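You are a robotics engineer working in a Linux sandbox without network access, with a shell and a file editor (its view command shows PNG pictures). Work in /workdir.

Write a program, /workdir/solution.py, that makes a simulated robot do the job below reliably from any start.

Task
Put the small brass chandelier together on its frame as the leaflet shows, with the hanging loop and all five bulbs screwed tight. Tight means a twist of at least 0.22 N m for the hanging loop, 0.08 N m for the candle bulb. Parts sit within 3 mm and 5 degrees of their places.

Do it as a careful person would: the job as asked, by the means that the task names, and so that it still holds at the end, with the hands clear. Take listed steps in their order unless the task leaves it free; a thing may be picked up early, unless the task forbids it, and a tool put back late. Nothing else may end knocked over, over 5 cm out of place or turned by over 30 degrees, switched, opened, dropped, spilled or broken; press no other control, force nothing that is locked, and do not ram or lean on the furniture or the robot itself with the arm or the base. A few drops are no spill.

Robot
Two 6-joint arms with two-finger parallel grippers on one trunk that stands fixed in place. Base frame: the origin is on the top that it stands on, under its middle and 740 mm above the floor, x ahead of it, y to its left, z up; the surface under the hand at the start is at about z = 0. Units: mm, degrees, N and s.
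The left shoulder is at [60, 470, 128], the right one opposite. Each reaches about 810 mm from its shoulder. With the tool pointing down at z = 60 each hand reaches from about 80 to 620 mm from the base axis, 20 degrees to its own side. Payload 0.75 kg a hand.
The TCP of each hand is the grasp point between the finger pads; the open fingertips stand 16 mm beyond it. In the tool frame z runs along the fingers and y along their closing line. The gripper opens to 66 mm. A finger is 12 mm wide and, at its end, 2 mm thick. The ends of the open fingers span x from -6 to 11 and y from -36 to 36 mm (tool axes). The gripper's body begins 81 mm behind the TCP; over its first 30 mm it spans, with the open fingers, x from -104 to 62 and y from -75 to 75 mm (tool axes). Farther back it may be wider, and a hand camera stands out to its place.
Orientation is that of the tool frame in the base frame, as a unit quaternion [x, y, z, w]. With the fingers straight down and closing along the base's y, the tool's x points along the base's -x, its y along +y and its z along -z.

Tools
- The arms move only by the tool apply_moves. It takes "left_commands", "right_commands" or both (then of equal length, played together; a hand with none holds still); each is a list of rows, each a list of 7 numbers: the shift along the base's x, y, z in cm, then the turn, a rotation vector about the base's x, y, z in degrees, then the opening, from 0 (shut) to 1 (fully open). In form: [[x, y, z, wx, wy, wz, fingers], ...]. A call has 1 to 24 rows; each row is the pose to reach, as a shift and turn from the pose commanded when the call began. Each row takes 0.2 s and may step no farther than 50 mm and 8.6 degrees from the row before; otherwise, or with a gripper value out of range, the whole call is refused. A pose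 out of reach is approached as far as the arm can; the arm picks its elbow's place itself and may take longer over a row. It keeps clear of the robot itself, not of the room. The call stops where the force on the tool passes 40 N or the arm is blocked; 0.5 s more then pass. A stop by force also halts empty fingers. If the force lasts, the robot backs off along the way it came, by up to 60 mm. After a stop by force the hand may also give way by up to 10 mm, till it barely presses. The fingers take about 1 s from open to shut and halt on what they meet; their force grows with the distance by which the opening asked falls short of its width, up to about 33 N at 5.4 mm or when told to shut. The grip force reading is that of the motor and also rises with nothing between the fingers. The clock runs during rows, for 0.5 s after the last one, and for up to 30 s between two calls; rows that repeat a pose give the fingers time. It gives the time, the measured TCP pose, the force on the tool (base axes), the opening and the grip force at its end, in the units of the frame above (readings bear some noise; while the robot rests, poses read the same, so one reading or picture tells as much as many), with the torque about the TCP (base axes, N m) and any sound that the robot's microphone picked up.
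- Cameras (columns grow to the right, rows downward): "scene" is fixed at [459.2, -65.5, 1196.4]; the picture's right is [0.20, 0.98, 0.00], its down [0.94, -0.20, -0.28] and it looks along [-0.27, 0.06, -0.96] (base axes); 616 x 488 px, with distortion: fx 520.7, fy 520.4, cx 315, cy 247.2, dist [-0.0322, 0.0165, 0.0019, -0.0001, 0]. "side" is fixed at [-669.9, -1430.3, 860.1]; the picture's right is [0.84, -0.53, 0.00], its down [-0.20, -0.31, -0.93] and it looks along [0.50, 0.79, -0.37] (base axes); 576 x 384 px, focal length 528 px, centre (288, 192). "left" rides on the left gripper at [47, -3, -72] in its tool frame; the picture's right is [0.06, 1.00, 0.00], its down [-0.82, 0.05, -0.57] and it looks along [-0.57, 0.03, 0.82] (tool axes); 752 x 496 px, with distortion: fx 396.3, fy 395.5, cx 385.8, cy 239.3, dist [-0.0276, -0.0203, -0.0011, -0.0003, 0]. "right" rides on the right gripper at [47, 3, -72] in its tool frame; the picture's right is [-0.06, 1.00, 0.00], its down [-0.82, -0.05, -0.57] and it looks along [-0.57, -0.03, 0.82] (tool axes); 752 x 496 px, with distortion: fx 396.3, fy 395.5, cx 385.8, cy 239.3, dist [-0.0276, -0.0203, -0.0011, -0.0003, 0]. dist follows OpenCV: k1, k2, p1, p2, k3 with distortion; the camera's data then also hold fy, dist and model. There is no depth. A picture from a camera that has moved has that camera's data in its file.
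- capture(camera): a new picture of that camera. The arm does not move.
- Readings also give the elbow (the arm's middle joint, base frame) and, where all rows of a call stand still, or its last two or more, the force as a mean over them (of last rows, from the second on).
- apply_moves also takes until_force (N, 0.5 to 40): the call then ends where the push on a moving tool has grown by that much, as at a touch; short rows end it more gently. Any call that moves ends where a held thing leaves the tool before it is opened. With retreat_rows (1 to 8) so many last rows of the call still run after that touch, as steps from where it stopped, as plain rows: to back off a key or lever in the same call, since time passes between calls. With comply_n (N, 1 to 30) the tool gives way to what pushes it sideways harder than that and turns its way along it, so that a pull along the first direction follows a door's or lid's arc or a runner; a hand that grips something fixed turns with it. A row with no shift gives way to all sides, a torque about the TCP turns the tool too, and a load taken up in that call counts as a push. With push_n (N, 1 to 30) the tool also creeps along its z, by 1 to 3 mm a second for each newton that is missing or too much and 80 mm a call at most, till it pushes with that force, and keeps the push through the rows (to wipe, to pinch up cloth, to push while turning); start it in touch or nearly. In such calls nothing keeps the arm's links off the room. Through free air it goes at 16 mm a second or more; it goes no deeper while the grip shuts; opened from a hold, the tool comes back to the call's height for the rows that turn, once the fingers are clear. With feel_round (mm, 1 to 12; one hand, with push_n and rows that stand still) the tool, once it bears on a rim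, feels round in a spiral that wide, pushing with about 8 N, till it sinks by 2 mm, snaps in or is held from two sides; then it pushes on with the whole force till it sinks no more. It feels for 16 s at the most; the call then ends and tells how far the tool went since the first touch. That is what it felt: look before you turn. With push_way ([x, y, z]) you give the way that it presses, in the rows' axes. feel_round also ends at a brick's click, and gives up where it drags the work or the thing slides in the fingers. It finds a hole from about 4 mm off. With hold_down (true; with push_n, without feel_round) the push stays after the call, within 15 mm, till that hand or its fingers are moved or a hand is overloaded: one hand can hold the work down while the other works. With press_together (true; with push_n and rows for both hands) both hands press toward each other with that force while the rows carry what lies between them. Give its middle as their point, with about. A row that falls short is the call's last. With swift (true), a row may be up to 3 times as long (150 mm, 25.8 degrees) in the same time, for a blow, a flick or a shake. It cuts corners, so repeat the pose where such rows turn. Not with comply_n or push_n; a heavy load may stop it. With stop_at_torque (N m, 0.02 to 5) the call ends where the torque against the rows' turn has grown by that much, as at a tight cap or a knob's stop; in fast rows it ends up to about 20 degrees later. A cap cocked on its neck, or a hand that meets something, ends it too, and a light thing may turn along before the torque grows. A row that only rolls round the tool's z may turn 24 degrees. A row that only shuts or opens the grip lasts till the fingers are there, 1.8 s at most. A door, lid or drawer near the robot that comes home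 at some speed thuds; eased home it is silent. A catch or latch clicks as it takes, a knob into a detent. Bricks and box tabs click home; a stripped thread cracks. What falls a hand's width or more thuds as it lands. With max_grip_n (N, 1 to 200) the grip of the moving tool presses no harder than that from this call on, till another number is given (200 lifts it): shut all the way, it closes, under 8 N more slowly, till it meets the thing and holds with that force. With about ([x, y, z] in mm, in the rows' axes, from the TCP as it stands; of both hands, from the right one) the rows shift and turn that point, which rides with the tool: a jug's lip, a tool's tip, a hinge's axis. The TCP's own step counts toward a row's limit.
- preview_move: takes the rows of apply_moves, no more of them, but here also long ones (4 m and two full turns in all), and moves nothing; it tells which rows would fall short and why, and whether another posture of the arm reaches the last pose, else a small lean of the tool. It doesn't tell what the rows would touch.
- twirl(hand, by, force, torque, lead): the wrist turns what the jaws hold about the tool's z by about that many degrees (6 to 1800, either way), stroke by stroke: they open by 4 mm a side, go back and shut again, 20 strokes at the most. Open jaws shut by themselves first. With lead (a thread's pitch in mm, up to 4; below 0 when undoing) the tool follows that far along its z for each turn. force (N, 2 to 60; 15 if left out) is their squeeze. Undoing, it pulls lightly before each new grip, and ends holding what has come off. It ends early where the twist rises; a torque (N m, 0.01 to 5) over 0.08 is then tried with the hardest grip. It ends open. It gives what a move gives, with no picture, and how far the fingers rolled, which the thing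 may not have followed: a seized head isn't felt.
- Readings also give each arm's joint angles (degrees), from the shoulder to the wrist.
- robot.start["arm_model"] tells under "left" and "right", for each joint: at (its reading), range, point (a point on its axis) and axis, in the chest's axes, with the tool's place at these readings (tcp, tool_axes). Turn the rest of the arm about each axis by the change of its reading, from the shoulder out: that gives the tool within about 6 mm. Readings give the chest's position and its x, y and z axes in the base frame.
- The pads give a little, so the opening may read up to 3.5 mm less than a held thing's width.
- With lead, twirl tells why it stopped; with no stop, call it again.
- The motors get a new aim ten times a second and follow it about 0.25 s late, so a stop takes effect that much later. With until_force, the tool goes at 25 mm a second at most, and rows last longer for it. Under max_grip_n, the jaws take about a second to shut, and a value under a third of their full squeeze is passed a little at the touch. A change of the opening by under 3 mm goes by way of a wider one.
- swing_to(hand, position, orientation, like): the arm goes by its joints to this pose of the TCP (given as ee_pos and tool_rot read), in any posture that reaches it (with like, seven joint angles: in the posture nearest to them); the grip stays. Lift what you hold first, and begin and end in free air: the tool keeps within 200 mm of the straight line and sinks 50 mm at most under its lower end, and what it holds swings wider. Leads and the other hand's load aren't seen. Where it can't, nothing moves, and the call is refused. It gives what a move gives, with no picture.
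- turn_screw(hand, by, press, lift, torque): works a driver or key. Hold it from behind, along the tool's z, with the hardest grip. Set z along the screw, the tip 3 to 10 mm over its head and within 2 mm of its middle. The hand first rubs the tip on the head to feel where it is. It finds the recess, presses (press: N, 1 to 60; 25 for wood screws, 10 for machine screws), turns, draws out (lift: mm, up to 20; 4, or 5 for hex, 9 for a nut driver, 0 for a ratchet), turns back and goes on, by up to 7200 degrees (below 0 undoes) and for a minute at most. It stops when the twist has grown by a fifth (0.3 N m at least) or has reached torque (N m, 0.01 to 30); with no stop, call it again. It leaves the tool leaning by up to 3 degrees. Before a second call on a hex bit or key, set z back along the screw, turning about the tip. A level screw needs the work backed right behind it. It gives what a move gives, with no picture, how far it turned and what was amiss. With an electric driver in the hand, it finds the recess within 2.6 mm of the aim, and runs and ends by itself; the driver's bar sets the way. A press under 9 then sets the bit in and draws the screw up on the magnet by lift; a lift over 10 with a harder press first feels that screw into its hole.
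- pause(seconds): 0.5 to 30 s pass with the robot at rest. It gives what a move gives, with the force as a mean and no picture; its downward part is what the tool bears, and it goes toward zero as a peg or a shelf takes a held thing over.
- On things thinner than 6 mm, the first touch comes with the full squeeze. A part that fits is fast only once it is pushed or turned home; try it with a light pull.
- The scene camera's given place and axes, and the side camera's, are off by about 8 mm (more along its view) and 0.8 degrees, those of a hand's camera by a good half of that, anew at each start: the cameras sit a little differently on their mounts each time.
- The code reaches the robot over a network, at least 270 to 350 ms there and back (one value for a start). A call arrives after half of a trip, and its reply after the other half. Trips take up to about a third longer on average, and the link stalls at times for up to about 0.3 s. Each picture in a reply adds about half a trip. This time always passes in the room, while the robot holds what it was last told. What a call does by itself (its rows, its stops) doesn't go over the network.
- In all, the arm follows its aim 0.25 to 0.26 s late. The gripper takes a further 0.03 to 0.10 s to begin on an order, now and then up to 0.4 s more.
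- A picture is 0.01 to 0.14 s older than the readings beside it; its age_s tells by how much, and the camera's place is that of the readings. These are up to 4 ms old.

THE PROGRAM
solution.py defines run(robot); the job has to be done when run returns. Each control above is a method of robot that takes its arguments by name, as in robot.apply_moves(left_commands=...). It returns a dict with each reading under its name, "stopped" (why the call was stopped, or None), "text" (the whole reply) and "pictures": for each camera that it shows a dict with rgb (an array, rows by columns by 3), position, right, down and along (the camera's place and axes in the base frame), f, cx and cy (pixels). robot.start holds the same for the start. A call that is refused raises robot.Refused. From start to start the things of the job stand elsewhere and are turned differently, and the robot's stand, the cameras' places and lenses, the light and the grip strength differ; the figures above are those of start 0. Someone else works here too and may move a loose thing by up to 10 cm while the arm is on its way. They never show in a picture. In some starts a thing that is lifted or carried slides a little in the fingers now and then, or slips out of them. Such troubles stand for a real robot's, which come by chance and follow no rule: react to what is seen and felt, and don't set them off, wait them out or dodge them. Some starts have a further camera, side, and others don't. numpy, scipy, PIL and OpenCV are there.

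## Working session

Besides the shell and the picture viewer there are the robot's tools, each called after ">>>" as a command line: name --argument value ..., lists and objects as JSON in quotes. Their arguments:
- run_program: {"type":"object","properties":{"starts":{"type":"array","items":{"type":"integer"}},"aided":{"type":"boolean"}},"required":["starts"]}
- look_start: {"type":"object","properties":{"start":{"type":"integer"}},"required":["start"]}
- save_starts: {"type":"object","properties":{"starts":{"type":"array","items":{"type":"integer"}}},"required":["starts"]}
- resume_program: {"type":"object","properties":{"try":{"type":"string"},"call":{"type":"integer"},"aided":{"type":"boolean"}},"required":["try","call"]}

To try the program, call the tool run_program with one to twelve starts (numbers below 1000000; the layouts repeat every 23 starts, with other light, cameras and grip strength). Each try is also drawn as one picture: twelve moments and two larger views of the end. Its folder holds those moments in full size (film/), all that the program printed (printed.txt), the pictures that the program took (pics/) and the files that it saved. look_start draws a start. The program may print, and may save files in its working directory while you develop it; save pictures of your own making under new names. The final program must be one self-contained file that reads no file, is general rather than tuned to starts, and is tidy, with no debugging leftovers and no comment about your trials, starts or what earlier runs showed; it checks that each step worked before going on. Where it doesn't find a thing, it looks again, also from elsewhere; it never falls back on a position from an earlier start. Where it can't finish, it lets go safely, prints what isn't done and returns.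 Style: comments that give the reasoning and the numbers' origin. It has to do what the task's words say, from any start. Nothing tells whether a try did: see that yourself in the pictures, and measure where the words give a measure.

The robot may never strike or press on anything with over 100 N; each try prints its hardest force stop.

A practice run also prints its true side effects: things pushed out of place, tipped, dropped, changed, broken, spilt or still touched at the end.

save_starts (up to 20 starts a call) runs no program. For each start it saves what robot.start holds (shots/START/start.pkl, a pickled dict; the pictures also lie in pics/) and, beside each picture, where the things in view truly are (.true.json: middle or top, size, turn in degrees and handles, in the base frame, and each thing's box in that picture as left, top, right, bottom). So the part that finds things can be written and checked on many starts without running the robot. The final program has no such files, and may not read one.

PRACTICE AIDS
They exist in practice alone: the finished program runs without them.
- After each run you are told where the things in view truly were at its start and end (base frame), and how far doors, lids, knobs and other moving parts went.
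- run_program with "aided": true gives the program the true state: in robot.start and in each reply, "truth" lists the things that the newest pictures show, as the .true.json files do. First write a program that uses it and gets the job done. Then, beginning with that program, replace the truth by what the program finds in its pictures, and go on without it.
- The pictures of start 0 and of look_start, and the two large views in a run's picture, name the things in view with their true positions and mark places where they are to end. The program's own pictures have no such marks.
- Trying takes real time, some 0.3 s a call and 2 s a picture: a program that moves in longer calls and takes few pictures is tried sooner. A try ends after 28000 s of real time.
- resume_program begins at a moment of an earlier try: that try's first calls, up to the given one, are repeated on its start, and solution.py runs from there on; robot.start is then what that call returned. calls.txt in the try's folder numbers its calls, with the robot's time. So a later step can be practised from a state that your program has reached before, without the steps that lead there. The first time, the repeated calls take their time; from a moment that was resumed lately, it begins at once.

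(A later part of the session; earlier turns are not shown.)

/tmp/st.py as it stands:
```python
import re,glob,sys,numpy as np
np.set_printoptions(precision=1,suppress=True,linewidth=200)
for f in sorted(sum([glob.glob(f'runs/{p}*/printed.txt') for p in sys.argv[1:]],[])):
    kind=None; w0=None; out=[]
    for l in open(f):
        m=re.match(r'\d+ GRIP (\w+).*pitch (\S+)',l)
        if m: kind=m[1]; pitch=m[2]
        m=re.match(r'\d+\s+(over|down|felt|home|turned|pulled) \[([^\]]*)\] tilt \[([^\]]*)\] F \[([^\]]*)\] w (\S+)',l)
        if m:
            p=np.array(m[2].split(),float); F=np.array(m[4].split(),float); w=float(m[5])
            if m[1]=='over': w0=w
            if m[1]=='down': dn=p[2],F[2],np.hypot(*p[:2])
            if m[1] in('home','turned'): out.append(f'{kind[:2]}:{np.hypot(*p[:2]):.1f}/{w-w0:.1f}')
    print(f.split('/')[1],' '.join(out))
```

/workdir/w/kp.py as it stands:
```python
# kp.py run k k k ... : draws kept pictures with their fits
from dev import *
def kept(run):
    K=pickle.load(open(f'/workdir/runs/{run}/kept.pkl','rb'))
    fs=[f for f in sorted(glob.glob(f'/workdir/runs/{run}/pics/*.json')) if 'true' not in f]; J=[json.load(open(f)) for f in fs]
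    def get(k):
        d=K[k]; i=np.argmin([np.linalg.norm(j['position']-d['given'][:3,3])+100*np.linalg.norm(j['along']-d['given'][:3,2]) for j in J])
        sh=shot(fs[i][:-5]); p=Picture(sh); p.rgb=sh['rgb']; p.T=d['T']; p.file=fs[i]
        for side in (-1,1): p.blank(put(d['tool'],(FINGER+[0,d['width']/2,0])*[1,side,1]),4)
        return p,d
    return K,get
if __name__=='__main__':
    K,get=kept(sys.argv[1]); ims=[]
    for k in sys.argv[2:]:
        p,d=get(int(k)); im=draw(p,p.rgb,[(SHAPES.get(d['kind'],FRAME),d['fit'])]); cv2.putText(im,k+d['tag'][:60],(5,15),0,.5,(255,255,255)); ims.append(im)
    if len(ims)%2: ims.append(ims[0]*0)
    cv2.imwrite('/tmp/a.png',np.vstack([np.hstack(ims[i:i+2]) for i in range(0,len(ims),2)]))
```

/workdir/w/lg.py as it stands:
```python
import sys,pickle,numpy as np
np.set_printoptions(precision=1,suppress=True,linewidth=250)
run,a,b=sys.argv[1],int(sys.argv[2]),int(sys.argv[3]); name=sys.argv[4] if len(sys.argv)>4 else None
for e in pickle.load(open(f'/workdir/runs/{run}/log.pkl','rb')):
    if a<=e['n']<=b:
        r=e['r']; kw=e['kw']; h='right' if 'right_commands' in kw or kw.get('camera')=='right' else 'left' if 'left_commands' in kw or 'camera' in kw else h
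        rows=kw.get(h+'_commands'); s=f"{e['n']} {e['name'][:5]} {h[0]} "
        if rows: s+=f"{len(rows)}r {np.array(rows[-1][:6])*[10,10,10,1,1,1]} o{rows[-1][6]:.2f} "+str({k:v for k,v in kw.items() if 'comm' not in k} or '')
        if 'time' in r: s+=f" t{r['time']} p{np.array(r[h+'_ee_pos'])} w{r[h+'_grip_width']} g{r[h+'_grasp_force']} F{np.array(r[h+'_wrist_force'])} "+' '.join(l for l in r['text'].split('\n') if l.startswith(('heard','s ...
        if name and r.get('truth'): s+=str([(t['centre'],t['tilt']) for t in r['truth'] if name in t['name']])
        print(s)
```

>>> run_program --starts '[13,5,6,8,10,11]' --aided true

```text
start 13: the program ran to its end; ended at 1814 s after 708 calls; force stops 0; side effects: none; picture: runs/032_start13/film.png
truly, at the start (base frame, mm): brass column middle [399.0, 141.0, 41.0], turned -53.0 degrees; brass crown middle [357.0, 280.0, 12.0], turned -100.0 degrees; candle sleeve middle [114.0, 285.0, 29.0], turned -108.0 degrees; candle sleeve middle [281.0, 336.0, 29.0], turned -96.0 degrees; candle sleeve middle [286.0, 234.0, 29.0], turned -60.0 degrees; candle sleeve middle [186.0, 282.0, 29.0], turned -124.0 degrees; candle sleeve middle [156.0, 203.0, 29.0], turned -115.0 degrees; hanging loop middle [401.0, 438.0, 27.0], turned -85.0 degrees; candle bulb middle [133.0, -209.0, 52.0], turned -65.0 degrees; candle bulb middle [160.0, -269.0, 52.0], turned -65.0 degrees; candle bulb middle [187.0, -329.0, 52.0], turned -65.0 degrees; candle bulb middle [206.0, -212.0, 52.0], turned -65.0 degrees; candle bulb middle [234.0, -272.0, 52.0], turned -65.0 degrees; leaflet middle [481.0, -244.0, 133.0], turned -99.0 degrees; bulb holder middle [190.0, -255.0, 11.0], turned -65.0 degrees
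truly, at the end (base frame, mm): brass column middle [300.0, 10.0, 127.0], turned 29.0 degrees; brass crown middle [300.0, 10.0, 180.0], turned -57.0 degrees; candle sleeve middle [152.0, 10.0, 123.0], turned -53.0 degrees; candle sleeve middle [419.0, 97.0, 123.0], turned -66.0 degrees; candle sleeve middle [255.0, -131.0, 123.0], turned 19.0 degrees; candle sleeve middle [255.0, 151.0, 123.0], turned -63.0 degrees; candle sleeve middle [420.0, -76.0, 123.0], turned -117.0 degrees; hanging loop middle [300.0, 10.0, 219.0], turned -10.0 degrees; candle bulb middle [420.0, 97.0, 182.0], turned -30.0 degrees; candle bulb middle [254.0, -131.0, 182.0], turned 163.0 degrees; candle bulb middle [420.0, -77.0, 182.0], turned 56.0 degrees; candle bulb middle [254.0, 151.0, 182.0], turned 77.0 degrees; candle bulb middle [152.0, 10.0, 182.0], turned 106.0 degrees; bulb holder middle [189.0, -256.0, 11.0], turned -66.0 degrees; leaflet middle [481.0, -244.0, 133.0], turned -99.0 degrees; tall side middle [270.0, 724.0, 51.0], turned 0.0 degrees
the measured one
635   swept 52.5 -50.35 [-0.4  0.5 -0.6 -0.3 -0.1  0. ] [0.  0.6 3.5] [-14.   0. -17.] 32.4 
636    try 3 [-12.   2.  15.] 32.4 -0.76 
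637    try 6 [-13.  -4.  34.] 32.1 -2.66 
638    try 9 [-18.  -3.  29.] 31.9 -5.88 
642  spot [ 0.2 -0.1 -0.4  0.1  0.1  0. ] 75 0.93 [k81] est-truth [ 2.  -2.4 -0.5] tilt 0
642 DONE bulb 4 [  0.2  -0.1  -0.4   0.    0.1 -56.2] 
642 GRIP bulb 5 right [ 161.4 -271.4    8. ] up 1.0 pitch 20.0 depth 6.0 score 43.0 
645  spot [ 0.5 -0.7  0.  -0.  -0.   0. ] 87 0.99 [k82] est-truth [ 1.9 -3.1 -0.2] tilt 0
647  spot [-0.3  0.1 -0.3 -0.   0.1  0. ] 160 0.95 [k83] est-truth [ 1.6 -2.9 -0.4] tilt 0
651  shut 32.8 [-1.3 -0.2  0.  -0.2 -0.2 -0.2] 
653  held [-0.1  0.2 -0.   0.1 -0.8] 134 0.94 est tilt 0.86 [k84] est-truth [ 1.4 -2.5 -0.5] tilt 0
655  held [-0.1  0.1  0.1  0.1  0.2] 133 0.9 est tilt 0.58 [k85] est-truth [ 0.8 -3.  -0.3] tilt 1
655  local [-0.1 -0.1  0.1  0.   0.1 -0. ] 330 0.94 [k86]
658    over [-0.3  0.7  6.3] tilt [0.1 0.2] F [0.8 2.3 1. ] w 32.8 
659    down [ 0.1 -0.5 -6.6] tilt [0.3 0.1] F [-0.4 -1.8  6. ] w 32.8 
661    turned [-0.8 -0.4 -7.2] tilt [ 0.6 -0. ] F [-3.2 -5.3  6.3] w 32.8 
662    pulled [ 0.5 -0.6 -6.9] tilt [-0.8  0.3] F [  2.8   1.3 -12.2] w 32.8 
665  stroke 330.0 right -30.0 0 
669  spot [ 0.4 -0.2 -0.7 -0.2  0.  -0. ] 75 0.95 [k87] est-truth [ 2.4 -2.2 -0.4] tilt 0
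671  spot [-0.1  0.2 -0.1  0.2 -0.1  0. ] 165 0.95 [k88] est-truth [ 2.2 -2.3 -0.5] tilt 0
674   shut 32.8 [ 0.1  0.2 -0.8  0.2 -0.1  0.1] [-19.  -7.   0.] 
676   swept -30.0 -344.6 [-0.1  0.6 -2.7 -0.4  0.3  0. ] [ 0.6  1.7 -7.5] [7. 3. 3.] 32.8 
682   shut 31.8 [-0.8 -0.7  0.3  0.  -0.   0.5] [-12.   0.  -1.] 
684   swept -30.0 -344.84 [-0.2 -0.5 -2.1 -0.7  0.5  0. ] [-1.7 -4.8  2.3] [-5. 29.  2.] 31.8 
690   shut 32.5 [-0.7 -0.4 -0.6  0.  -0.   0.4] [-12.  -8.   0.] 
692   swept -30.0 -344.67 [-0.1 -0.3 -2.7 -0.9  0.6  0. ] [-0.2 -1.6  0.7] [-10.  36.   4.] 32.6 
698   shut 31.8 [-0.7 -0.3  0.   0.1 -0.1  0.3] [-11.  -2.   2.] 
  STOP 699 stopped in row 11 (right hand): the torque grew by the amount asked; the commanded pose is now the measured one
700   swept -30.0 -105.22 [-0.6  0.3 -0.3  0.  -0.1 -0. ] [0.2 0.4 1. ] [-4.  3.  1.] 31.8 
701    try 3 [-5.  2. 38.] 31.8 -0.11 
702    try 6 [-6.  5. 70.] 31.9 -1.56 
706  spot [-0.1 -0.1 -0.3  0.   0.1  0. ] 75 0.99 [k89] est-truth [ 2.  -2.3 -0.5] tilt 0
706 DONE bulb 5 [  -0.1   -0.1   -0.3   -0.1    0.1 -106.8] 
The chandelier is put together.
cpu 405 calls 708

start 5: the program ran to its end; ended at 2000 s after 768 calls; force stops 0; side effects: none; picture: runs/032_start5/film.png
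truly, at the start (base frame, mm): brass column middle [308.0, 208.0, 41.0], turned -65.0 degrees; brass crown middle [356.0, 307.0, 12.0], turned -108.0 degrees; candle sleeve middle [46.0, 299.0, 29.0], turned -58.0 degrees; candle sleeve middle [123.0, 260.0, 29.0], turned -93.0 degrees; candle sleeve middle [295.0, 133.0, 29.0], turned -104.0 degrees; candle sleeve middle [156.0, 363.0, 29.0], turned -77.0 degrees; candle sleeve middle [188.0, 198.0, 29.0], turned -77.0 degrees; hanging loop middle [231.0, 441.0, 27.0], turned -80.0 degrees; candle bulb middle [258.0, -249.0, 52.0], turned -74.0 degrees; candle bulb middle [276.0, -313.0, 52.0], turned -74.0 degrees; candle bulb middle [295.0, -376.0, 52.0], turned -74.0 degrees; candle bulb middle [331.0, -263.0, 52.0], turned -74.0 degrees; candle bulb middle [349.0, -326.0, 52.0], turned -74.0 degrees; bulb holder middle [308.0, -303.0, 11.0], turned -74.0 degrees; leaflet middle [536.0, -262.0, 133.0], turned -98.0 degrees
truly, at the end (base frame, mm): brass column middle [300.0, 10.0, 127.0], turned 101.0 degrees; brass crown middle [301.0, 10.0, 180.0], turned 35.0 degrees; candle sleeve middle [419.0, 98.0, 123.0], turned 158.0 degrees; candle sleeve middle [254.0, -131.0, 123.0], turned -1.0 degrees; candle sleeve middle [254.0, 151.0, 123.0], turned 2.0 degrees; candle sleeve middle [420.0, -77.0, 123.0], turned -52.0 degrees; hanging loop middle [300.0, 10.0, 219.0], turned 147.0 degrees; candle bulb middle [420.0, 97.0, 182.0], turned 30.0 degrees; candle bulb middle [254.0, 151.0, 182.0], turned 82.0 degrees; candle bulb middle [254.0, -131.0, 182.0], turned 73.0 degrees; candle bulb middle [152.0, 10.0, 182.0], turned 102.0 degrees; candle bulb middle [420.0, -77.0, 182.0], turned 100.0 degrees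; bulb holder middle [308.0, -303.0, 11.0], turned -74.0 degrees; leaflet middle [536.0, -262.0, 133.0], turned -98.0 degrees; tall side middle [270.0, 724.0, 51.0], turned 0.0 degrees
 asked; the commanded pose is now the measured one
697   swept 52.5 -47.26 [-0.4 -0.4 -0.2 -0.3 -0.3 -0. ] [0.  1.2 1.1] [-13.  -4.  -5.] 32.7 
698    try 3 [ 11. -31.  34.] 32.7 -0.14 
699    try 6 [-13.  -1.  46.] 32.7 -2.22 
703  spot [-0.7 -0.4 -0.5  0.   0.   0. ] 76 0.96 [k87] est-truth [-5.1 -0.4 -0.6] tilt 0
703 DONE bulb 4 [ -0.7  -0.4  -0.5  -0.    0.  -49.5] 
703 GRIP bulb 5 right [ 289.2 -376.4    7.9] up 1.0 pitch 20.0 depth 6.0 score 43.0 
707  spot [ 0.5 -0.1  0.6 -0.1  0.1 -0. ] 99 0.98 [k88] est-truth [-5.3 -0.4  0.4] tilt 0
709  spot [ 0.  -0.3 -0.8 -0.4  0.1 -0. ] 161 0.98 [k89] est-truth [-5.2 -0.5 -0.5] tilt 0
713  shut 33.0 [ 0.8 -0.  -0.  -0.1  0.1 -0. ] 
715  held [ 0.3  1.1 -0.4  0.3 -0.5] 132 0.93 est tilt 1.09 [k90] est-truth [-4.4  0.3  0.2] tilt 1
717  held [-0.1  0.1  0.2  0.1  0.1] 133 0.92 est tilt 0.24 [k91] est-truth [-4.7 -1.  -1. ] tilt 1
717  local [ 0.2 -0.1  0.1 -0.  -0.  -0. ] 361 0.94 [k92]
718    over [ 0.4 -0.4  7.4] tilt [-0.2 -0.1] F [-0.1  0.2  1.6] w 33.0 
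719    down [-0.3 -0.4 -6.4] tilt [ 0.4 -0.1] F [-4.2 -5.8 12. ] w 33.0 
721    turned [-0.7  0.  -7. ] tilt [ 0.3 -0.4] F [-3.7 -7.7  4.8] w 33.0 
722    pulled [ 0.6 -0.6 -6.7] tilt [-1.1  0.1] F [  0.2  -2.7 -14. ] w 33.0 
725  stroke 330.0 right -30.0 0 
729  spot [ 0.1 -0.2 -0.2 -0.1 -0.  -0. ] 76 0.97 [k93] est-truth [-4.5 -0.2  0.1] tilt 0
731  spot [-0.1  0.  -0.2 -0.1  0.1 -0. ] 169 0.92 [k94] est-truth [-4.5 -0.1 -0.1] tilt 0
734   shut 32.4 [ 0.1  0.3 -0.7  0.2  0.1  0.3] [-8.  5.  0.] 
736   swept -30.0 -344.96 [-0.2  0.6 -2.5 -0.6  0.5  0. ] [1.4 0.9 0.4] [-15.  43.   3.] 32.7 
742   shut 31.9 [-0.4 -0.2  0.6  0.1 -0.2  0. ] [ 1.  4. -4.] 
744   swept -30.0 -344.31 [-0.   0.1 -1.6 -0.7  0.8  0. ] [-1.4 -3.7  1. ] [-2.  7.  7.] 31.9 
750   shut 32.5 [ 0.5  0.5  0.3  0.1 -0.2  0.3] [ 5. 11.  0.] 
752   swept -30.0 -344.52 [-0.2  0.8 -1.6 -0.   0.3  0. ] [4.2 6.5 0.1] [  5. -11.   5.] 33.0 
758   shut 31.9 [-0.2  0.2 -0.7 -0.1 -0.2  0.2] [-26.  -4.  -1.] 
  STOP 759 stopped in row 11 (right hand): the torque grew by the amount asked; the commanded pose is now the measured one
760   swept -30.0 -107.12 [-0.5 -0.3 -1.2  0.1 -0.2 -0. ] [0.6 1.8 0. ] [-10.   0.  -7.] 32.1 
761    try 3 [ 38. -34.  37.] 31.7 -0.1 
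762    try 6 [ 18. -19.  65.] 31.9 -0.93 
766  spot [-0.1 -0.1 -0.4  0.  -0.   0. ] 79 0.91 [k95] est-truth [-4.7 -0.2 -0.5] tilt 0
766 DONE bulb 5 [  -0.1   -0.1   -0.4    0.     0.  -108. ] 
The chandelier is put together.
cpu 535 calls 768

start 6: the program ran to its end; ended at 1826 s after 741 calls; force stops 0; side effects: none; picture: runs/032_start6/film.png
truly, at the start (base frame, mm): brass column middle [202.0, 152.0, 41.0], turned -110.0 degrees; brass crown middle [256.0, 229.0, 12.0], turned -87.0 degrees; candle sleeve middle [127.0, 339.0, 29.0], turned -66.0 degrees; candle sleeve middle [191.0, 328.0, 29.0], turned -59.0 degrees; candle sleeve middle [61.0, 198.0, 29.0], turned -114.0 degrees; candle sleeve middle [342.0, 375.0, 29.0], turned -66.0 degrees; candle sleeve middle [145.0, 242.0, 29.0], turned -87.0 degrees; hanging loop middle [382.0, 305.0, 27.0], turned -54.0 degrees; candle bulb middle [216.0, -266.0, 52.0], turned -84.0 degrees; candle bulb middle [223.0, -331.0, 52.0], turned -84.0 degrees; candle bulb middle [230.0, -397.0, 52.0], turned -84.0 degrees; candle bulb middle [285.0, -291.0, 52.0], turned -84.0 degrees; candle bulb middle [292.0, -357.0, 52.0], turned -84.0 degrees; bulb holder middle [256.0, -328.0, 11.0], turned -84.0 degrees; leaflet middle [513.0, -296.0, 133.0], turned -89.0 degrees
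truly, at the end (base frame, mm): brass column middle [300.0, 10.0, 127.0], turned -111.0 degrees; brass crown middle [300.0, 10.0, 180.0], turned -49.0 degrees; candle sleeve middle [254.0, 150.0, 123.0], turned 18.0 degrees; candle sleeve middle [255.0, -131.0, 123.0], turned 29.0 degrees; candle sleeve middle [420.0, -77.0, 123.0], turned -111.0 degrees; candle sleeve middle [420.0, 97.0, 123.0], turned 45.0 degrees; candle sleeve middle [152.0, 9.0, 123.0], turned 35.0 degrees; hanging loop middle [300.0, 10.0, 219.0], turned 98.0 degrees; candle bulb middle [152.0, 10.0, 182.0], turned 179.0 degrees; candle bulb middle [420.0, -77.0, 182.0], turned 61.0 degrees; candle bulb middle [254.0, -131.0, 182.0], turned 65.0 degrees; candle bulb middle [254.0, 151.0, 182.0], turned -102.0 degrees; candle bulb middle [420.0, 97.0, 182.0], turned -114.0 degrees; bulb holder middle [254.0, -329.0, 11.0], turned -84.0 degrees; leaflet middle [513.0, -296.0, 133.0], turned -89.0 degrees; tall side middle [270.0, 724.0, 51.0], turned 0.0 degrees
.3 -0. ] [-0.8 -1.6 -0. ] [ 13.  -2. -17.] 31.7 
666    try 3 [-23.  14.  19.] 31.7 -0.81 
667    try 6 [-19.  -8.  49.] 31.7 -1.87 
668    try 9 [-15.  -1.  57.] 31.9 -4.23 
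672  spot [ 0.3  0.1 -0.2  0.1 -0.   0. ] 81 0.93 [k81] est-truth [ 3.5  1.2 -0.3] tilt 0
672 DONE bulb 4 [  0.3   0.1  -0.2   0.1   0.  -79.7] 
672 GRIP bulb 5 right [ 234.  -395.8    8. ] up 1.0 pitch 20.0 depth 6.0 score 43.0 
676  spot [-0.1 -0.3  0.4 -0.  -0.1  0. ] 103 0.97 [k82] est-truth [3.9 1.9 0.2] tilt 0
678  spot [-0.  -0.3 -0.7 -0.2 -0.   0. ] 182 0.87 [k83] est-truth [ 3.8  1.8 -0.4] tilt 0
681  shut 31.9 [-0.2 -0.9 -0.9 -0.   0.2 -0.2] 
683  held [ 0.   0.7 -0.2  0.3 -0.8] 131 0.93 est tilt 1.1 [k84] est-truth [ 4.6  2.  -0.1] tilt 0
685  held [-0.1  0.   0.2  0.1  0.3] 132 0.92 est tilt 0.61 [k85] est-truth [ 3.7  1.7 -0.9] tilt 1
685  local [ 0.   0.  -0.   0.  -0.   0.1] 264 0.92 [k86]
687    over [ 0.  -0.2  5.6] tilt [ 0. -0.] F [0.6 1.1 0.7] w 31.9 
688    down [ 0.7 -0.8 -6.3] tilt [0.1 0. ] F [-3.3 -3.4 10.7] w 31.9 
690    turned [-0.9 -0.2 -7.1] tilt [ 0.5 -0.3] F [-3.  -4.3  3.7] w 31.9 
691    pulled [ 0.1 -0.7 -6.7] tilt [-0.7  0.2] F [  4.    1.5 -15.3] w 31.9 
694  stroke 337.5 right -22.5 0 
698  spot [-0.1 -0.  -0.3  0.  -0.  -0. ] 81 0.9 [k87] est-truth [3.7 1.7 0.1] tilt 0
700  spot [ 0.4 -0.  -0.1 -0.  -0.1 -0. ] 159 0.9 [k88] est-truth [4.  1.7 0. ] tilt 0
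705   shut 31.8 [-0.  -0.6 -0.  -0.1  0.2 -0. ] [-2. -5.  1.] 
707   swept -22.5 -344.8 [-0.1 -0.3 -1.9 -0.7  0.2  0. ] [ 1.1  0.3 -1.4] [-10.  23.   2.] 31.8 
713   shut 32.6 [ 0.1 -0.4  2.   0.1 -0.2  0.1] [-8.  2.  3.] 
715   swept -22.5 -344.79 [-0.  -0.3 -0.5 -0.3  0.3  0. ] [ 1.4 -1.1  4.6] [ 0. 32.  4.] 32.6 
721   shut 32.7 [ 0.6  0.1 -1.4 -0.  -0.1  0.1] [-6. -6.  1.] 
723   swept -22.5 -344.78 [ 0.2  0.4 -3.3 -0.6  0.8  0. ] [ 1.4  1.9 -3.3] [-8. 20.  0.] 32.7 
729   shut 32.0 [ 0.3 -0.3  0.7  0.4 -0.3  0.1] [-10.   0.  -1.] 
  STOP 730 stopped in row 7 (right hand): the torque grew by the amount asked; the commanded pose is now the measured one
731   swept -22.5 -72.71 [ 0.2 -0.4  0.1 -0.2  0.  -0. ] [0.  0.2 1.1] [  1.   4. -10.] 32.0 
732    try 3 [-6.  0. 13.] 32.0 -0.23 
733    try 6 [-6. 11. 14.] 32.0 -3.55 
734    try 9 [-10.  -3.  26.] 32.0 -5.96 
735    try 12 [-5. -3. 30.] 32.2 -8.38 
739  spot [ 0.  -0.2 -0.3 -0.  -0.   0. ] 81 0.95 [k89] est-truth [ 3.9  1.6 -0.5] tilt 0
739 DONE bulb 5 [  0.   -0.2  -0.3   0.   -0.1 -81.1] 
The chandelier is put together.
cpu 425 calls 741

start 8: the program ran to its end; ended at 913 s after 238 calls; force stops 2, the hardest at 66 N; side effects: none; picture: runs/032_start8/film.png
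truly, at the start (base frame, mm): brass column middle [384.0, 223.0, 41.0], turned -85.0 degrees; brass crown middle [366.0, 348.0, 12.0], turned -79.0 degrees; candle sleeve middle [95.0, 312.0, 29.0], turned -120.0 degrees; candle sleeve middle [69.0, 230.0, 29.0], turned -71.0 degrees; candle sleeve middle [51.0, 187.0, 29.0], turned -91.0 degrees; candle sleeve middle [142.0, 240.0, 29.0], turned -68.0 degrees; candle sleeve middle [318.0, 282.0, 29.0], turned -121.0 degrees; hanging loop middle [255.0, 425.0, 27.0], turned -109.0 degrees; candle bulb middle [172.0, -168.0, 52.0], turned -122.0 degrees; candle bulb middle [136.0, -224.0, 52.0], turned -122.0 degrees; candle bulb middle [101.0, -280.0, 52.0], turned -122.0 degrees; candle bulb middle [210.0, -232.0, 52.0], turned -122.0 degrees; candle bulb middle [174.0, -287.0, 52.0], turned -122.0 degrees; bulb holder middle [164.0, -242.0, 11.0], turned -122.0 degrees; leaflet middle [546.0, -247.0, 133.0], turned -86.0 degrees
truly, at the end (base frame, mm): brass column middle [300.0, 9.0, 127.0], turned -43.0 degrees; brass crown middle [300.0, 9.0, 180.0], turned 128.0 degrees; candle sleeve middle [95.0, 312.0, 29.0], turned -120.0 degrees; candle sleeve middle [69.0, 230.0, 29.0], turned -71.0 degrees; candle sleeve middle [51.0, 187.0, 29.0], turned -91.0 degrees; candle sleeve middle [142.0, 240.0, 29.0], turned -68.0 degrees; candle sleeve middle [318.0, 282.0, 29.0], turned -121.0 degrees; hanging loop middle [300.0, 10.0, 228.0], turned 165.0 degrees; candle bulb middle [172.0, -168.0, 52.0], turned -122.0 degrees; candle bulb middle [136.0, -224.0, 52.0], turned -122.0 degrees; candle bulb middle [101.0, -280.0, 52.0], turned -122.0 degrees; candle bulb middle [210.0, -232.0, 52.0], turned -122.0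 degrees; candle bulb middle [174.0, -287.0, 52.0], turned -122.0 degrees; bulb holder middle [164.0, -242.0, 11.0], turned -122.0 degrees; leaflet middle [546.0, -247.0, 133.0], turned -86.0 degrees; tall side middle [270.0, 724.0, 51.0], turned 0.0 degrees
pped in row 2 (left hand): it sank and bears again, or is held from two sides; the commanded pose is now the measured one
  TEXT 98 the left tool went since the first touch: [-2.5, 0.8, -34.9]
99    felt [ -2.9   1.4 -33.3] tilt [-0.6  1.1] F [-1.2  1.  -1. ] w 48.6 
100    home [ -2.9   0.3 -33.2] tilt [0.1 0.5] F [-5.5  6.4  3.7] w 48.6 
104  spot [ 1.2 -0.   0.4 -0.6 -0.1  0. ] 113 0.95 [k11] est-truth [12.9 -0.5  0.1] tilt 0
104 DONE crown [  1.2  -0.    0.4  -0.3   0.7 150. ] 
104 GRIP hanging loop left [266.4 424.1  -0.1] up 1.0 pitch 40.0 depth 1.0 score 42.25 
108  spot [-0.6 -0.9 -0.1  0.1  0.  -0.3] 110 0.93 [k12] est-truth [10.8 -1.8 -0.9] tilt 0
110  spot [-0.5 -1.   1.1  0.   0.2 -0.2] 189 0.86 [k13] est-truth [10.4 -2.9  0.2] tilt 0
115  shut 5.6 [-0.3 -0.6  0.5  0.   0.1  0.1] 
117  held [-2.3 -1.2 -0.9  0.1  0.1] 92 0.8 est tilt 0.1 [k14] est-truth [10.8 -2.8 -0.1] tilt 0
119  held [ 1.8 -0.1 -0.2  0.  -2.9] 100 0.78 est tilt 2.94 [k15] est-truth [10.   0.5  0.1] tilt 0
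119  local [-0.2  0.3  0.1  0.1 -0.   0.1] 143 0.97 [k16]
121    over [-0.  -0.1  7.3] tilt [ 0.4 -0.2] F [-1.6  2.4 -2.8] w 5.6 
122    down [ 2.8 -1.   2. ] tilt [-0.7  0.9] F [ 1.2 -0.6  9.9] w 5.6 
  TEXT 123 the left tool went since the first touch: [-5.5, 2.1, 1.2]
hanging loop: the loop has slid in the fingers
  STOP 124 stopped in row 3 (left hand): the force on the tool passed its limit at 45 N (the readings are from after the stop); the commanded pose is now the measured one
hanging loop: the left arm was stopped: stopped in row 3 (left hand): the force on the tool passed its limit at 45 N (the readings are from after the stop); the commanded pose is now the measured one
  STOP 126 stopped in row 4 (left hand): the force on the tool passed its limit at 66 N (the readings are from after the stop); the commanded pose is now the measured one
hanging loop: the left arm was stopped: stopped in row 4 (left hand): the force on the tool passed its limit at 66 N (the readings are from after the stop); the commanded pose is now the measured one
  STOP 128 stopped in row 5 (left hand): the held thing left the tool; the commanded pose is now the measured one
hanging loop: the loop is not where it was
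hanging loop: the left arm does not get where it should
238   not loop [ 505.1 -450.9    7.9] up -0.22 score 0.21 89 0.58 
Stopped: not found: loop. Not done: hanging loop, sleeve 1, sleeve 2, sleeve 3, sleeve 4, sleeve 5, bulb 1, bulb 2, bulb 3, bulb 4, bulb 5
cpu 1350 calls 238

start 10: the program ran to its end; ended at 1809 s after 704 calls; force stops 0; side effects: none; picture: runs/032_start10/film.png
truly, at the start (base frame, mm): brass column middle [393.0, 228.0, 41.0], turned -53.0 degrees; brass crown middle [361.0, 346.0, 12.0], turned -125.0 degrees; candle sleeve middle [124.0, 324.0, 29.0], turned -56.0 degrees; candle sleeve middle [200.0, 215.0, 29.0], turned -99.0 degrees; candle sleeve middle [190.0, 150.0, 29.0], turned -105.0 degrees; candle sleeve middle [142.0, 267.0, 29.0], turned -70.0 degrees; candle sleeve middle [276.0, 231.0, 29.0], turned -80.0 degrees; hanging loop middle [363.0, 468.0, 27.0], turned -99.0 degrees; candle bulb middle [273.0, -202.0, 52.0], turned -82.0 degrees; candle bulb middle [282.0, -267.0, 52.0], turned -82.0 degrees; candle bulb middle [292.0, -332.0, 52.0], turned -82.0 degrees; candle bulb middle [343.0, -225.0, 52.0], turned -82.0 degrees; candle bulb middle [352.0, -290.0, 52.0], turned -82.0 degrees; bulb holder middle [315.0, -262.0, 11.0], turned -82.0 degrees; leaflet middle [547.0, -251.0, 133.0], turned -91.0 degrees
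truly, at the end (base frame, mm): brass column middle [301.0, 10.0, 127.0], turned 72.0 degrees; brass crown middle [300.0, 10.0, 180.0], turned -173.0 degrees; candle sleeve middle [254.0, 150.0, 123.0], turned -107.0 degrees; candle sleeve middle [153.0, 10.0, 123.0], turned -65.0 degrees; candle sleeve middle [420.0, -76.0, 123.0], turned -50.0 degrees; candle sleeve middle [255.0, -131.0, 123.0], turned -171.0 degrees; candle sleeve middle [420.0, 97.0, 123.0], turned 82.0 degrees; hanging loop middle [300.0, 10.0, 219.0], turned -12.0 degrees; candle bulb middle [152.0, 10.0, 182.0], turned -83.0 degrees; candle bulb middle [254.0, -131.0, 182.0], turned 57.0 degrees; candle bulb middle [254.0, 151.0, 182.0], turned -72.0 degrees; candle bulb middle [420.0, -77.0, 182.0], turned 39.0 degrees; candle bulb middle [420.0, 97.0, 182.0], turned -113.0 degrees; bulb holder middle [315.0, -263.0, 11.0], turned -82.0 degrees; leaflet middle [547.0, -251.0, 133.0], turned -91.0 degrees; tall side middle [270.0, 724.0, 51.0], turned 0.0 degrees
 ] [0.2 1.1 3. ] [-21.   3. -12.] 32.3 
627    try 3 [-24.  -2.  15.] 32.3 -0.45 
628    try 6 [-24.  10.  46.] 32.3 -1.48 
629    try 9 [ 8. -6. 42.] 32.9 -4.27 
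633  spot [ 0.  -0.2  0.  -0.  -0.1  0. ] 70 0.91 [k81] est-truth [ 3.4 -1.  -0.1] tilt 0
633 DONE bulb 4 [  0.   -0.2   0.   -0.   -0.1 -21.2] 
633 GRIP bulb 5 right [ 283.3 -269.     8. ] up 1.0 pitch 20.0 depth 6.0 score 43.0 
637  spot [ 0.   0.6  0.4 -0.1 -0.   0. ] 95 0.95 [k82] est-truth [ 1.3 -1.3  0.2] tilt 0
639  spot [ 0.1 -0.4 -0.4 -0.1  0.   0. ] 141 0.93 [k83] est-truth [ 1.4 -1.7 -0.2] tilt 0
642  shut 32.5 [ 0.2 -0.8 -1.2 -0.  -0.1 -0.2] 
644  held [-0.2  0.4 -0.1  0.4 -0.9] 125 0.94 est tilt 1.18 [k84] est-truth [ 1.5 -0.9  0.1] tilt 0
646  held [-0.   0.1  0.1  0.2  0.1] 123 0.89 est tilt 0.55 [k85] est-truth [ 2.2 -1.9  0.2] tilt 1
646  local [0.2 0.1 0.  0.  0.  0. ] 325 0.9 [k86]
649    over [-0.4  0.4  5.8] tilt [-0. -0.] F [0.2 0.3 0.4] w 32.5 
650    down [ 0.2 -0.6 -5.7] tilt [ 0.3 -0.1] F [-2.5 -4.1  9.3] w 32.7 
652    turned [-0.1  0.4 -6.9] tilt [ 0.6 -0.6] F [-1.8 -3.6  4.3] w 32.1 
653    pulled [ 1.2 -0.3 -6.5] tilt [-0.9  0.3] F [  1.6  -0.5 -14.2] w 32.2 
656  stroke 330.0 right -30.0 0 
660  spot [ 0.5 -0.   0.4 -0.1 -0.   0. ] 70 0.96 [k87] est-truth [ 3.1 -1.3  0.7] tilt 0
662  spot [-0.2 -0.2 -0.5 -0.   0.  -0. ] 152 0.93 [k88] est-truth [ 2.9 -1.4  0.2] tilt 0
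666   shut 32.1 [ 0.2  0.3  1.   0.2 -0.1 -0.2] [-1.  6.  0.] 
668   swept -30.0 -344.46 [-0.3  0.5 -1.1 -0.1  0.   0. ] [ 2.2  4.3 -0.6] [-3.  7.  7.] 32.1 
676   shut 32.6 [ 0.7  0.4  0.5  0.1 -0.1 -0.1] [ 8. -3. -1.] 
678   swept -30.0 -344.62 [-0.3  1.  -1.8 -0.4  0.5  0. ] [1.8 2.7 0.5] [ 1. 23.  3.] 32.6 
684   shut 31.9 [ 0.6  0.3 -0.4  0.3 -0.2  0.2] [-20. -11.   1.] 
686   swept -30.0 -344.29 [-0.4  0.6 -2.2 -0.5  0.4  0. ] [ 0.4 -0.1  1. ] [-6. 21. -2.] 32.0 
692   shut 32.6 [ 0.3  0.3 -0.   0.3 -0.2  0.7] [-22. -10.  -1.] 
  STOP 693 stopped in row 11 (right hand): the torque grew by the amount asked; the commanded pose is now the measured one
694   swept -30.0 -104.08 [ 0.3 -0.4 -0.5 -0.2 -0.2  0. ] [-0.8 -1.1  0.1] [ 18. -12. -12.] 32.6 
695    try 3 [11. -5. 18.] 32.6 -1.06 
696    try 6 [-4. -3. 17.] 32.6 -4.06 
697    try 9 [ 6. -7. 38.] 32.6 -5.84 
698    try 12 [-1. -7. 32.] 32.5 -9.28 
702  spot [-0.  -0.2  0.  -0.1 -0.1  0. ] 74 0.96 [k89] est-truth [ 2.6 -1.4 -0.1] tilt 0
702 DONE bulb 5 [  -0.    -0.2    0.     0.    -0.1 -113.4] 
The chandelier is put together.
cpu 421 calls 704

start 11: the program ran to its end; ended at 1898 s after 727 calls; force stops 0; side effects: none; picture: runs/032_start11/film.png
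truly, at the start (base frame, mm): brass column middle [383.0, 213.0, 41.0], turned -98.0 degrees; brass crown middle [344.0, 333.0, 12.0], turned -121.0 degrees; candle sleeve middle [266.0, 444.0, 29.0], turned -78.0 degrees; candle sleeve middle [238.0, 233.0, 29.0], turned -117.0 degrees; candle sleeve middle [169.0, 294.0, 29.0], turned -77.0 degrees; candle sleeve middle [233.0, 353.0, 29.0], turned -73.0 degrees; candle sleeve middle [300.0, 202.0, 29.0], turned -62.0 degrees; hanging loop middle [330.0, 418.0, 27.0], turned -111.0 degrees; candle bulb middle [228.0, -228.0, 52.0], turned -72.0 degrees; candle bulb middle [248.0, -290.0, 52.0], turned -72.0 degrees; candle bulb middle [268.0, -353.0, 52.0], turned -72.0 degrees; candle bulb middle [301.0, -239.0, 52.0], turned -72.0 degrees; candle bulb middle [321.0, -302.0, 52.0], turned -72.0 degrees; bulb holder middle [279.0, -281.0, 11.0], turned -72.0 degrees; leaflet middle [517.0, -238.0, 133.0], turned -98.0 degrees
truly, at the end (base frame, mm): brass column middle [300.0, 11.0, 127.0], turned -67.0 degrees; brass crown middle [300.0, 11.0, 180.0], turned -88.0 degrees; candle sleeve middle [254.0, -130.0, 123.0], turned -37.0 degrees; candle sleeve middle [419.0, -77.0, 123.0], turned -80.0 degrees; candle sleeve middle [152.0, 11.0, 123.0], turned -25.0 degrees; candle sleeve middle [420.0, 97.0, 123.0], turned 46.0 degrees; candle sleeve middle [254.0, 151.0, 123.0], turned -26.0 degrees; hanging loop middle [300.0, 10.0, 219.0], turned 180.0 degrees; candle bulb middle [420.0, 97.0, 182.0], turned 39.0 degrees; candle bulb middle [254.0, 151.0, 182.0], turned 74.0 degrees; candle bulb middle [152.0, 10.0, 182.0], turned 64.0 degrees; candle bulb middle [420.0, -77.0, 182.0], turned 87.0 degrees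; candle bulb middle [254.0, -131.0, 182.0], turned 75.0 degrees; bulb holder middle [279.0, -281.0, 11.0], turned -73.0 degrees; leaflet middle [517.0, -238.0, 133.0], turned -98.0 degrees; tall side middle [270.0, 724.0, 51.0], turned 0.0 degrees
0.1] [ 23. -30. -13.] 32.5 
652    try 3 [-15. -17.  18.] 32.5 -0.51 
653    try 6 [-10.  -4.  58.] 32.5 -1.27 
654    try 9 [ 9.  3. 54.] 32.6 -4.09 
658  spot [-0.4 -0.2 -0.3  0.   0.1  0. ] 69 0.9 [k82] est-truth [-1.8  2.4 -0.5] tilt 0
658 DONE bulb 4 [ -0.4  -0.2  -0.3  -0.    0.1 -53.4] 
658 GRIP bulb 5 right [ 321.3 -298.4    7.9] up 1.0 pitch 20.0 depth 6.0 score 43.0 
662  spot [ 0.2  0.5  0.2 -0.1  0.1 -0. ] 94 0.99 [k83] est-truth [ 0.5  4.2 -0.1] tilt 0
664  spot [-0.1 -0.3 -0.3 -0.2  0.1  0. ] 148 0.99 [k84] est-truth [ 0.6  4.  -0.4] tilt 0
668  shut 32.6 [-0.5  1.4 -0.2 -0.   0.  -0.1] 
670  held [ 0.5 -0.4  0.1 -0.1 -0.5] 122 0.98 est tilt 0.82 [k85] est-truth [0.8 4.1 0. ] tilt 0
672  held [-0.1  0.   0.2  0.1  0. ] 124 0.9 est tilt 0.31 [k86] est-truth [-0.9  3.5 -0.9] tilt 1
672  local [-0.   0.1  0.  -0.   0.   0. ] 367 0.93 [k87]
676    over [ 0.  -0.1  5.3] tilt [-0.1 -0.1] F [2.2 3.4 0.3] w 32.6 
677    down [ 0.2 -1.1 -6. ] tilt [-0.   0.3] F [-1.9 -1.   8.1] w 32.6 
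679    turned [-1.1 -0.8 -6.5] tilt [0.7 0.2] F [-2.2 -3.8  5.5] w 32.6 
680    pulled [ 0.1 -0.9 -6.2] tilt [-0.7  0.4] F [  1.2   0.5 -12.2] w 32.6 
683  stroke 330.0 right -30.0 0 
687  spot [ 0.3 -0.   0.  -0.  -0.1  0. ] 70 1.0 [k88] est-truth [-0.2  3.5  0.4] tilt 0
689  spot [-0.   0.  -0.6  0.1 -0.   0. ] 149 0.99 [k89] est-truth [-0.2  3.5 -0.3] tilt 0
691   shut 32.7 [-0.4 -0.   0.7  0.2  0.1  0.2] [-6. 10.  3.] 
693   swept -30.0 -344.58 [-0.4  0.  -1.7 -0.3  0.2  0. ] [-0.6  1.   0.5] [  6. -11.   8.] 32.7 
699   shut 31.9 [ 0.2  0.6 -0.7  0.3 -0.1 -0. ] [-29.  -2.  -1.] 
701   swept -30.0 -344.33 [-0.1  0.8 -3.  -0.5  0.3  0. ] [ 1.8  2.7 -8.6] [ 0. 19.  4.] 31.8 
707   shut 32.5 [-0.9 -0.5 -1.6  0.   0.  -0. ] [-2.  5. -2.] 
709   swept -30.0 -344.57 [-0.1 -0.1 -3.4 -0.6  0.5  0. ] [-1.3 -2.1 -3.1] [11.  1.  4.] 32.5 
715   shut 31.6 [-0.2  0.1 -0.7  0.1 -0.1  0.4] [-22.  -1.   2.] 
  STOP 716 stopped in row 10 (right hand): the torque grew by the amount asked; the commanded pose is now the measured one
717   swept -30.0 -101.85 [-0.1 -0.  -1.1  0.3 -0.2 -0. ] [0.3 1.4 0.9] [-15.  14.  -9.] 31.6 
718    try 3 [ 40. -28.  14.] 31.6 -0.84 
719    try 6 [ 41. -27.  25.] 31.6 -3.49 
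720    try 9 [  8. -15.  64.] 31.6 -3.71 
721    try 12 [-7. -6. 55.] 32.2 -6.97 
725  spot [-0.2  0.  -0.4  0.   0.1  0. ] 71 0.9 [k90] est-truth [-0.5  3.5 -0.5] tilt 0
725 DONE bulb 5 [  -0.2    0.    -0.4   -0.1    0.1 -108.8] 
The chandelier is put together.
cpu 430 calls 727
```

```bash
cd /workdir; grep -E "^(column|crown|hanging|sleeve|bulb)|SHIFT|set down" runs/032*/printed.txt | cut -c6-190 | uniq -c; python3 w/lg.py 032_start8 119 131 loop | cut -c1-260; head -8 runs/032_start8/printed.txt; python3 /tmp/st.py 032; cd w; python3 kp.py 032_start8 13 14 15 16
```

```text
      1 032_start11/printed.txt:crown: the crown is not where it was
      1 032_start5/printed.txt:crown: the crown is not where it was
      1 032_start5/printed.txt:105 SHIFT left [398.  361.6  22.7] up -1.0 pitch 140.0 to [ 48.4 150.   24.8] [ 1.  -0.   0.1] 101.06 
      1 032_start5/printed.txt:120  set down [ 0.6  0.7 -0.6  0.2 -0.6  0.2] [-0.9  3.2 11.2] 48.8 
      1 032_start5/printed.txt:crown: the crown is not where it was
      1 032_start8/printed.txt:hanging loop: the loop has slid in the fingers
      1 032_start8/printed.txt:hanging loop: the left arm was stopped: stopped in row 3 (left hand): the force on the tool passed its limit at 45 N (the readings are from after the stop); the c
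      1 032_start8/printed.txt:hanging loop: the left arm was stopped: stopped in row 4 (left hand): the force on the tool passed its limit at 66 N (the readings are from after the stop); the c
      1 032_start8/printed.txt:hanging loop: the loop is not where it was
      1 032_start8/printed.txt:hanging loop: the left arm does not get where it should
119 captu l [([302.0, 10.0, 249.0], 0)]
120 apply l 3r [  1.   -0.3 -14.3   2.5   2.1  -1.2] o0.00  t460.5 p[310.6  19.3 241.1] w5.6 g32.7 F[-1.7  2.5 -1.5] [([302.0, 8.0, 236.0], 2)]
121 apply l 2r [ 0.7  1.   0.   0.4  0.1 -0.1] o0.00  t461.8 p[311.4  20.  240. ] w5.6 g33.5 F[-1.6  2.4 -2.8] [([303.0, 9.0, 235.0], 3)]
122 apply l 5r [ -0.7   1.6 -19.6   0.4  -0.2   0.4] o0.00  t463.7 p[313.9  19.8 234.5] w5.6 g32.6 F[ 1.2 -0.6  9.9] [([306.0, 8.0, 229.0], 7)]
123 apply l 2r [0. 0. 0. 0. 0. 0.] o0.00 {'push_n': 6, 'feel_round': 4, 'push_way': [0, 0, -1]} t480.8 p[308.3  21.6 235.1] w2.1 g33.3 F[ 0.2 -6.8 10.2] [([300.0, 10.0, 228.0], 0)]
124 apply l 19r [ -52.3  411.8 -130.7    3.2   -4.6  124.3] o0.00  t482.2 p[305.6  26.4 239.3] w3.3 g33.3 F[-4.9  8.2  5.2] stopped in row 3 (left hand): the force on the tool passed its limit at 45 N (the readings[([300.0, 10.0, 228.0], 0)]
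125 pause l  t484.1 p[305.6  26.4 239.3] w3.3 g33.1 F[-2.7  4.5  4.6] [([300.0, 10.0, 228.0], 0)]
126 apply l 19r [ -47.1  405.4 -150.6    1.1   -3.2  125.3] o0.00  t486.1 p[303.4  28.8 238.6] w5.4 g32.7 F[-3.5  8.6 -0.4] stopped in row 4 (left hand): the force on the tool passed its limit at 66 N (the readings[([300.0, 10.0, 228.0], 0)]
127 pause l  t488.0 p[303.4  28.7 238.6] w5.4 g32.6 F[-3.5  8.2 -1.7] [([300.0, 10.0, 228.0], 0)]
128 apply l 18r [ -44.8  402.8 -149.7    4.9   -5.6  123.6] o0.00  t489.9 p[300.6  86.4 269.6] w0.0 g23.9 F[-2.   2.1 -0.1] stopped in row 5 (left hand): the held thing left the tool; the commanded pose is now the [([300.0, 10.0, 228.0], 0)]
129 pause l  t491.8 p[300.9  85.4 270.1] w0.0 g23.6 F[-1.6  3.2 -0.4] [([300.0, 10.0, 228.0], 0)]
130 apply l 10r [-72.9 314.5  63.6   3.3   2.   19.8] o0.00  t494.7 p[228.7 396.6 339. ] w0.0 g23.7 F[ 0.5 -1.1  1.1] [([300.0, 10.0, 228.0], 0)]
131 apply l 1r [0. 0. 0. 0. 0. 0.] o1.00 {'max_grip_n': 200} t496.6 p[227.8 397.8 338.3] w65.9 g0.1 F[ 0.  -1.1  1.4] [([300.0, 10.0, 228.0], 0)]
3 overview [291.6   0.3  -0. ] [-0.   0.   0.1] 315 0.92 
27 frame [312.9   9.8   0. ] [1, 1, 1, 1, 1, 1, 1, 1, 1, 1] 
27 leaflet 0.31 [ 559.  -246.4] -85.49 737 0.89 
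57 found column [395.9 221.   40.7] up 1.0 score 0.61 419 0.95 
57 found crown [378.2 346.6  11.5] up 1.0 score 0.62 214 0.92 
57 found bulb [ 221.8 -233.4   51.8] up 1.0 score 0.53 204 0.9 
57 found sleeve [329.3 280.5  28.5] up 1.0 score 0.56 365 0.9 
57 found bulb [ 183.7 -170.2   51.7] up 1.0 score 0.52 205 0.89 
032_start10 co:1.0/-0.1 cr:2.2/0.0 ha:2.9/0.0 sl:1.7/0.0 sl:3.3/0.0 sl:1.4/-0.1 sl:2.8/0.0 sl:0.7/0.0 bu:1.2/-0.6 bu:0.8/0.2 bu:0.2/-0.2 bu:0.6/0.0 bu:0.4/-0.4
032_start11 co:2.4/-0.2 cr:2.4/0.0 ha:3.4/0.0 sl:5.0/0.1 sl:3.3/0.0 sl:2.0/-0.1 sl:3.5/0.0 sl:4.2/-0.3 bu:0.9/-0.1 bu:1.3/0.0 bu:0.7/-0.3 bu:0.8/0.0 bu:1.4/0.0
032_start13 co:0.9/0.0 cr:1.9/-0.8 ha:0.7/0.0 sl:0.9/0.0 sl:2.6/0.0 sl:2.8/0.3 sl:3.4/0.1 sl:2.7/0.0 bu:1.8/0.0 bu:0.5/-0.4 bu:0.2/0.2 bu:0.4/0.0 bu:0.9/0.0
032_start5 co:0.7/0.0 cr:3.1/-0.6 ha:3.0/0.0 sl:3.5/0.0 sl:3.5/-0.4 sl:0.5/0.0 sl:0.9/0.0 sl:3.2/0.0 bu:1.1/-0.1 bu:1.8/0.4 bu:1.1/0.0 bu:0.6/0.0 bu:0.7/0.0
032_start6 co:0.9/0.0 cr:2.0/0.0 ha:2.7/0.0 sl:0.2/0.0 sl:1.2/0.0 sl:1.8/0.0 sl:1.7/0.0 sl:3.3/-0.9 bu:1.2/0.0 bu:0.7/0.0 bu:0.9/-0.3 bu:1.0/0.0 bu:0.9/0.0
032_start8 co:3.4/-0.1 cr:2.9/0.0
```

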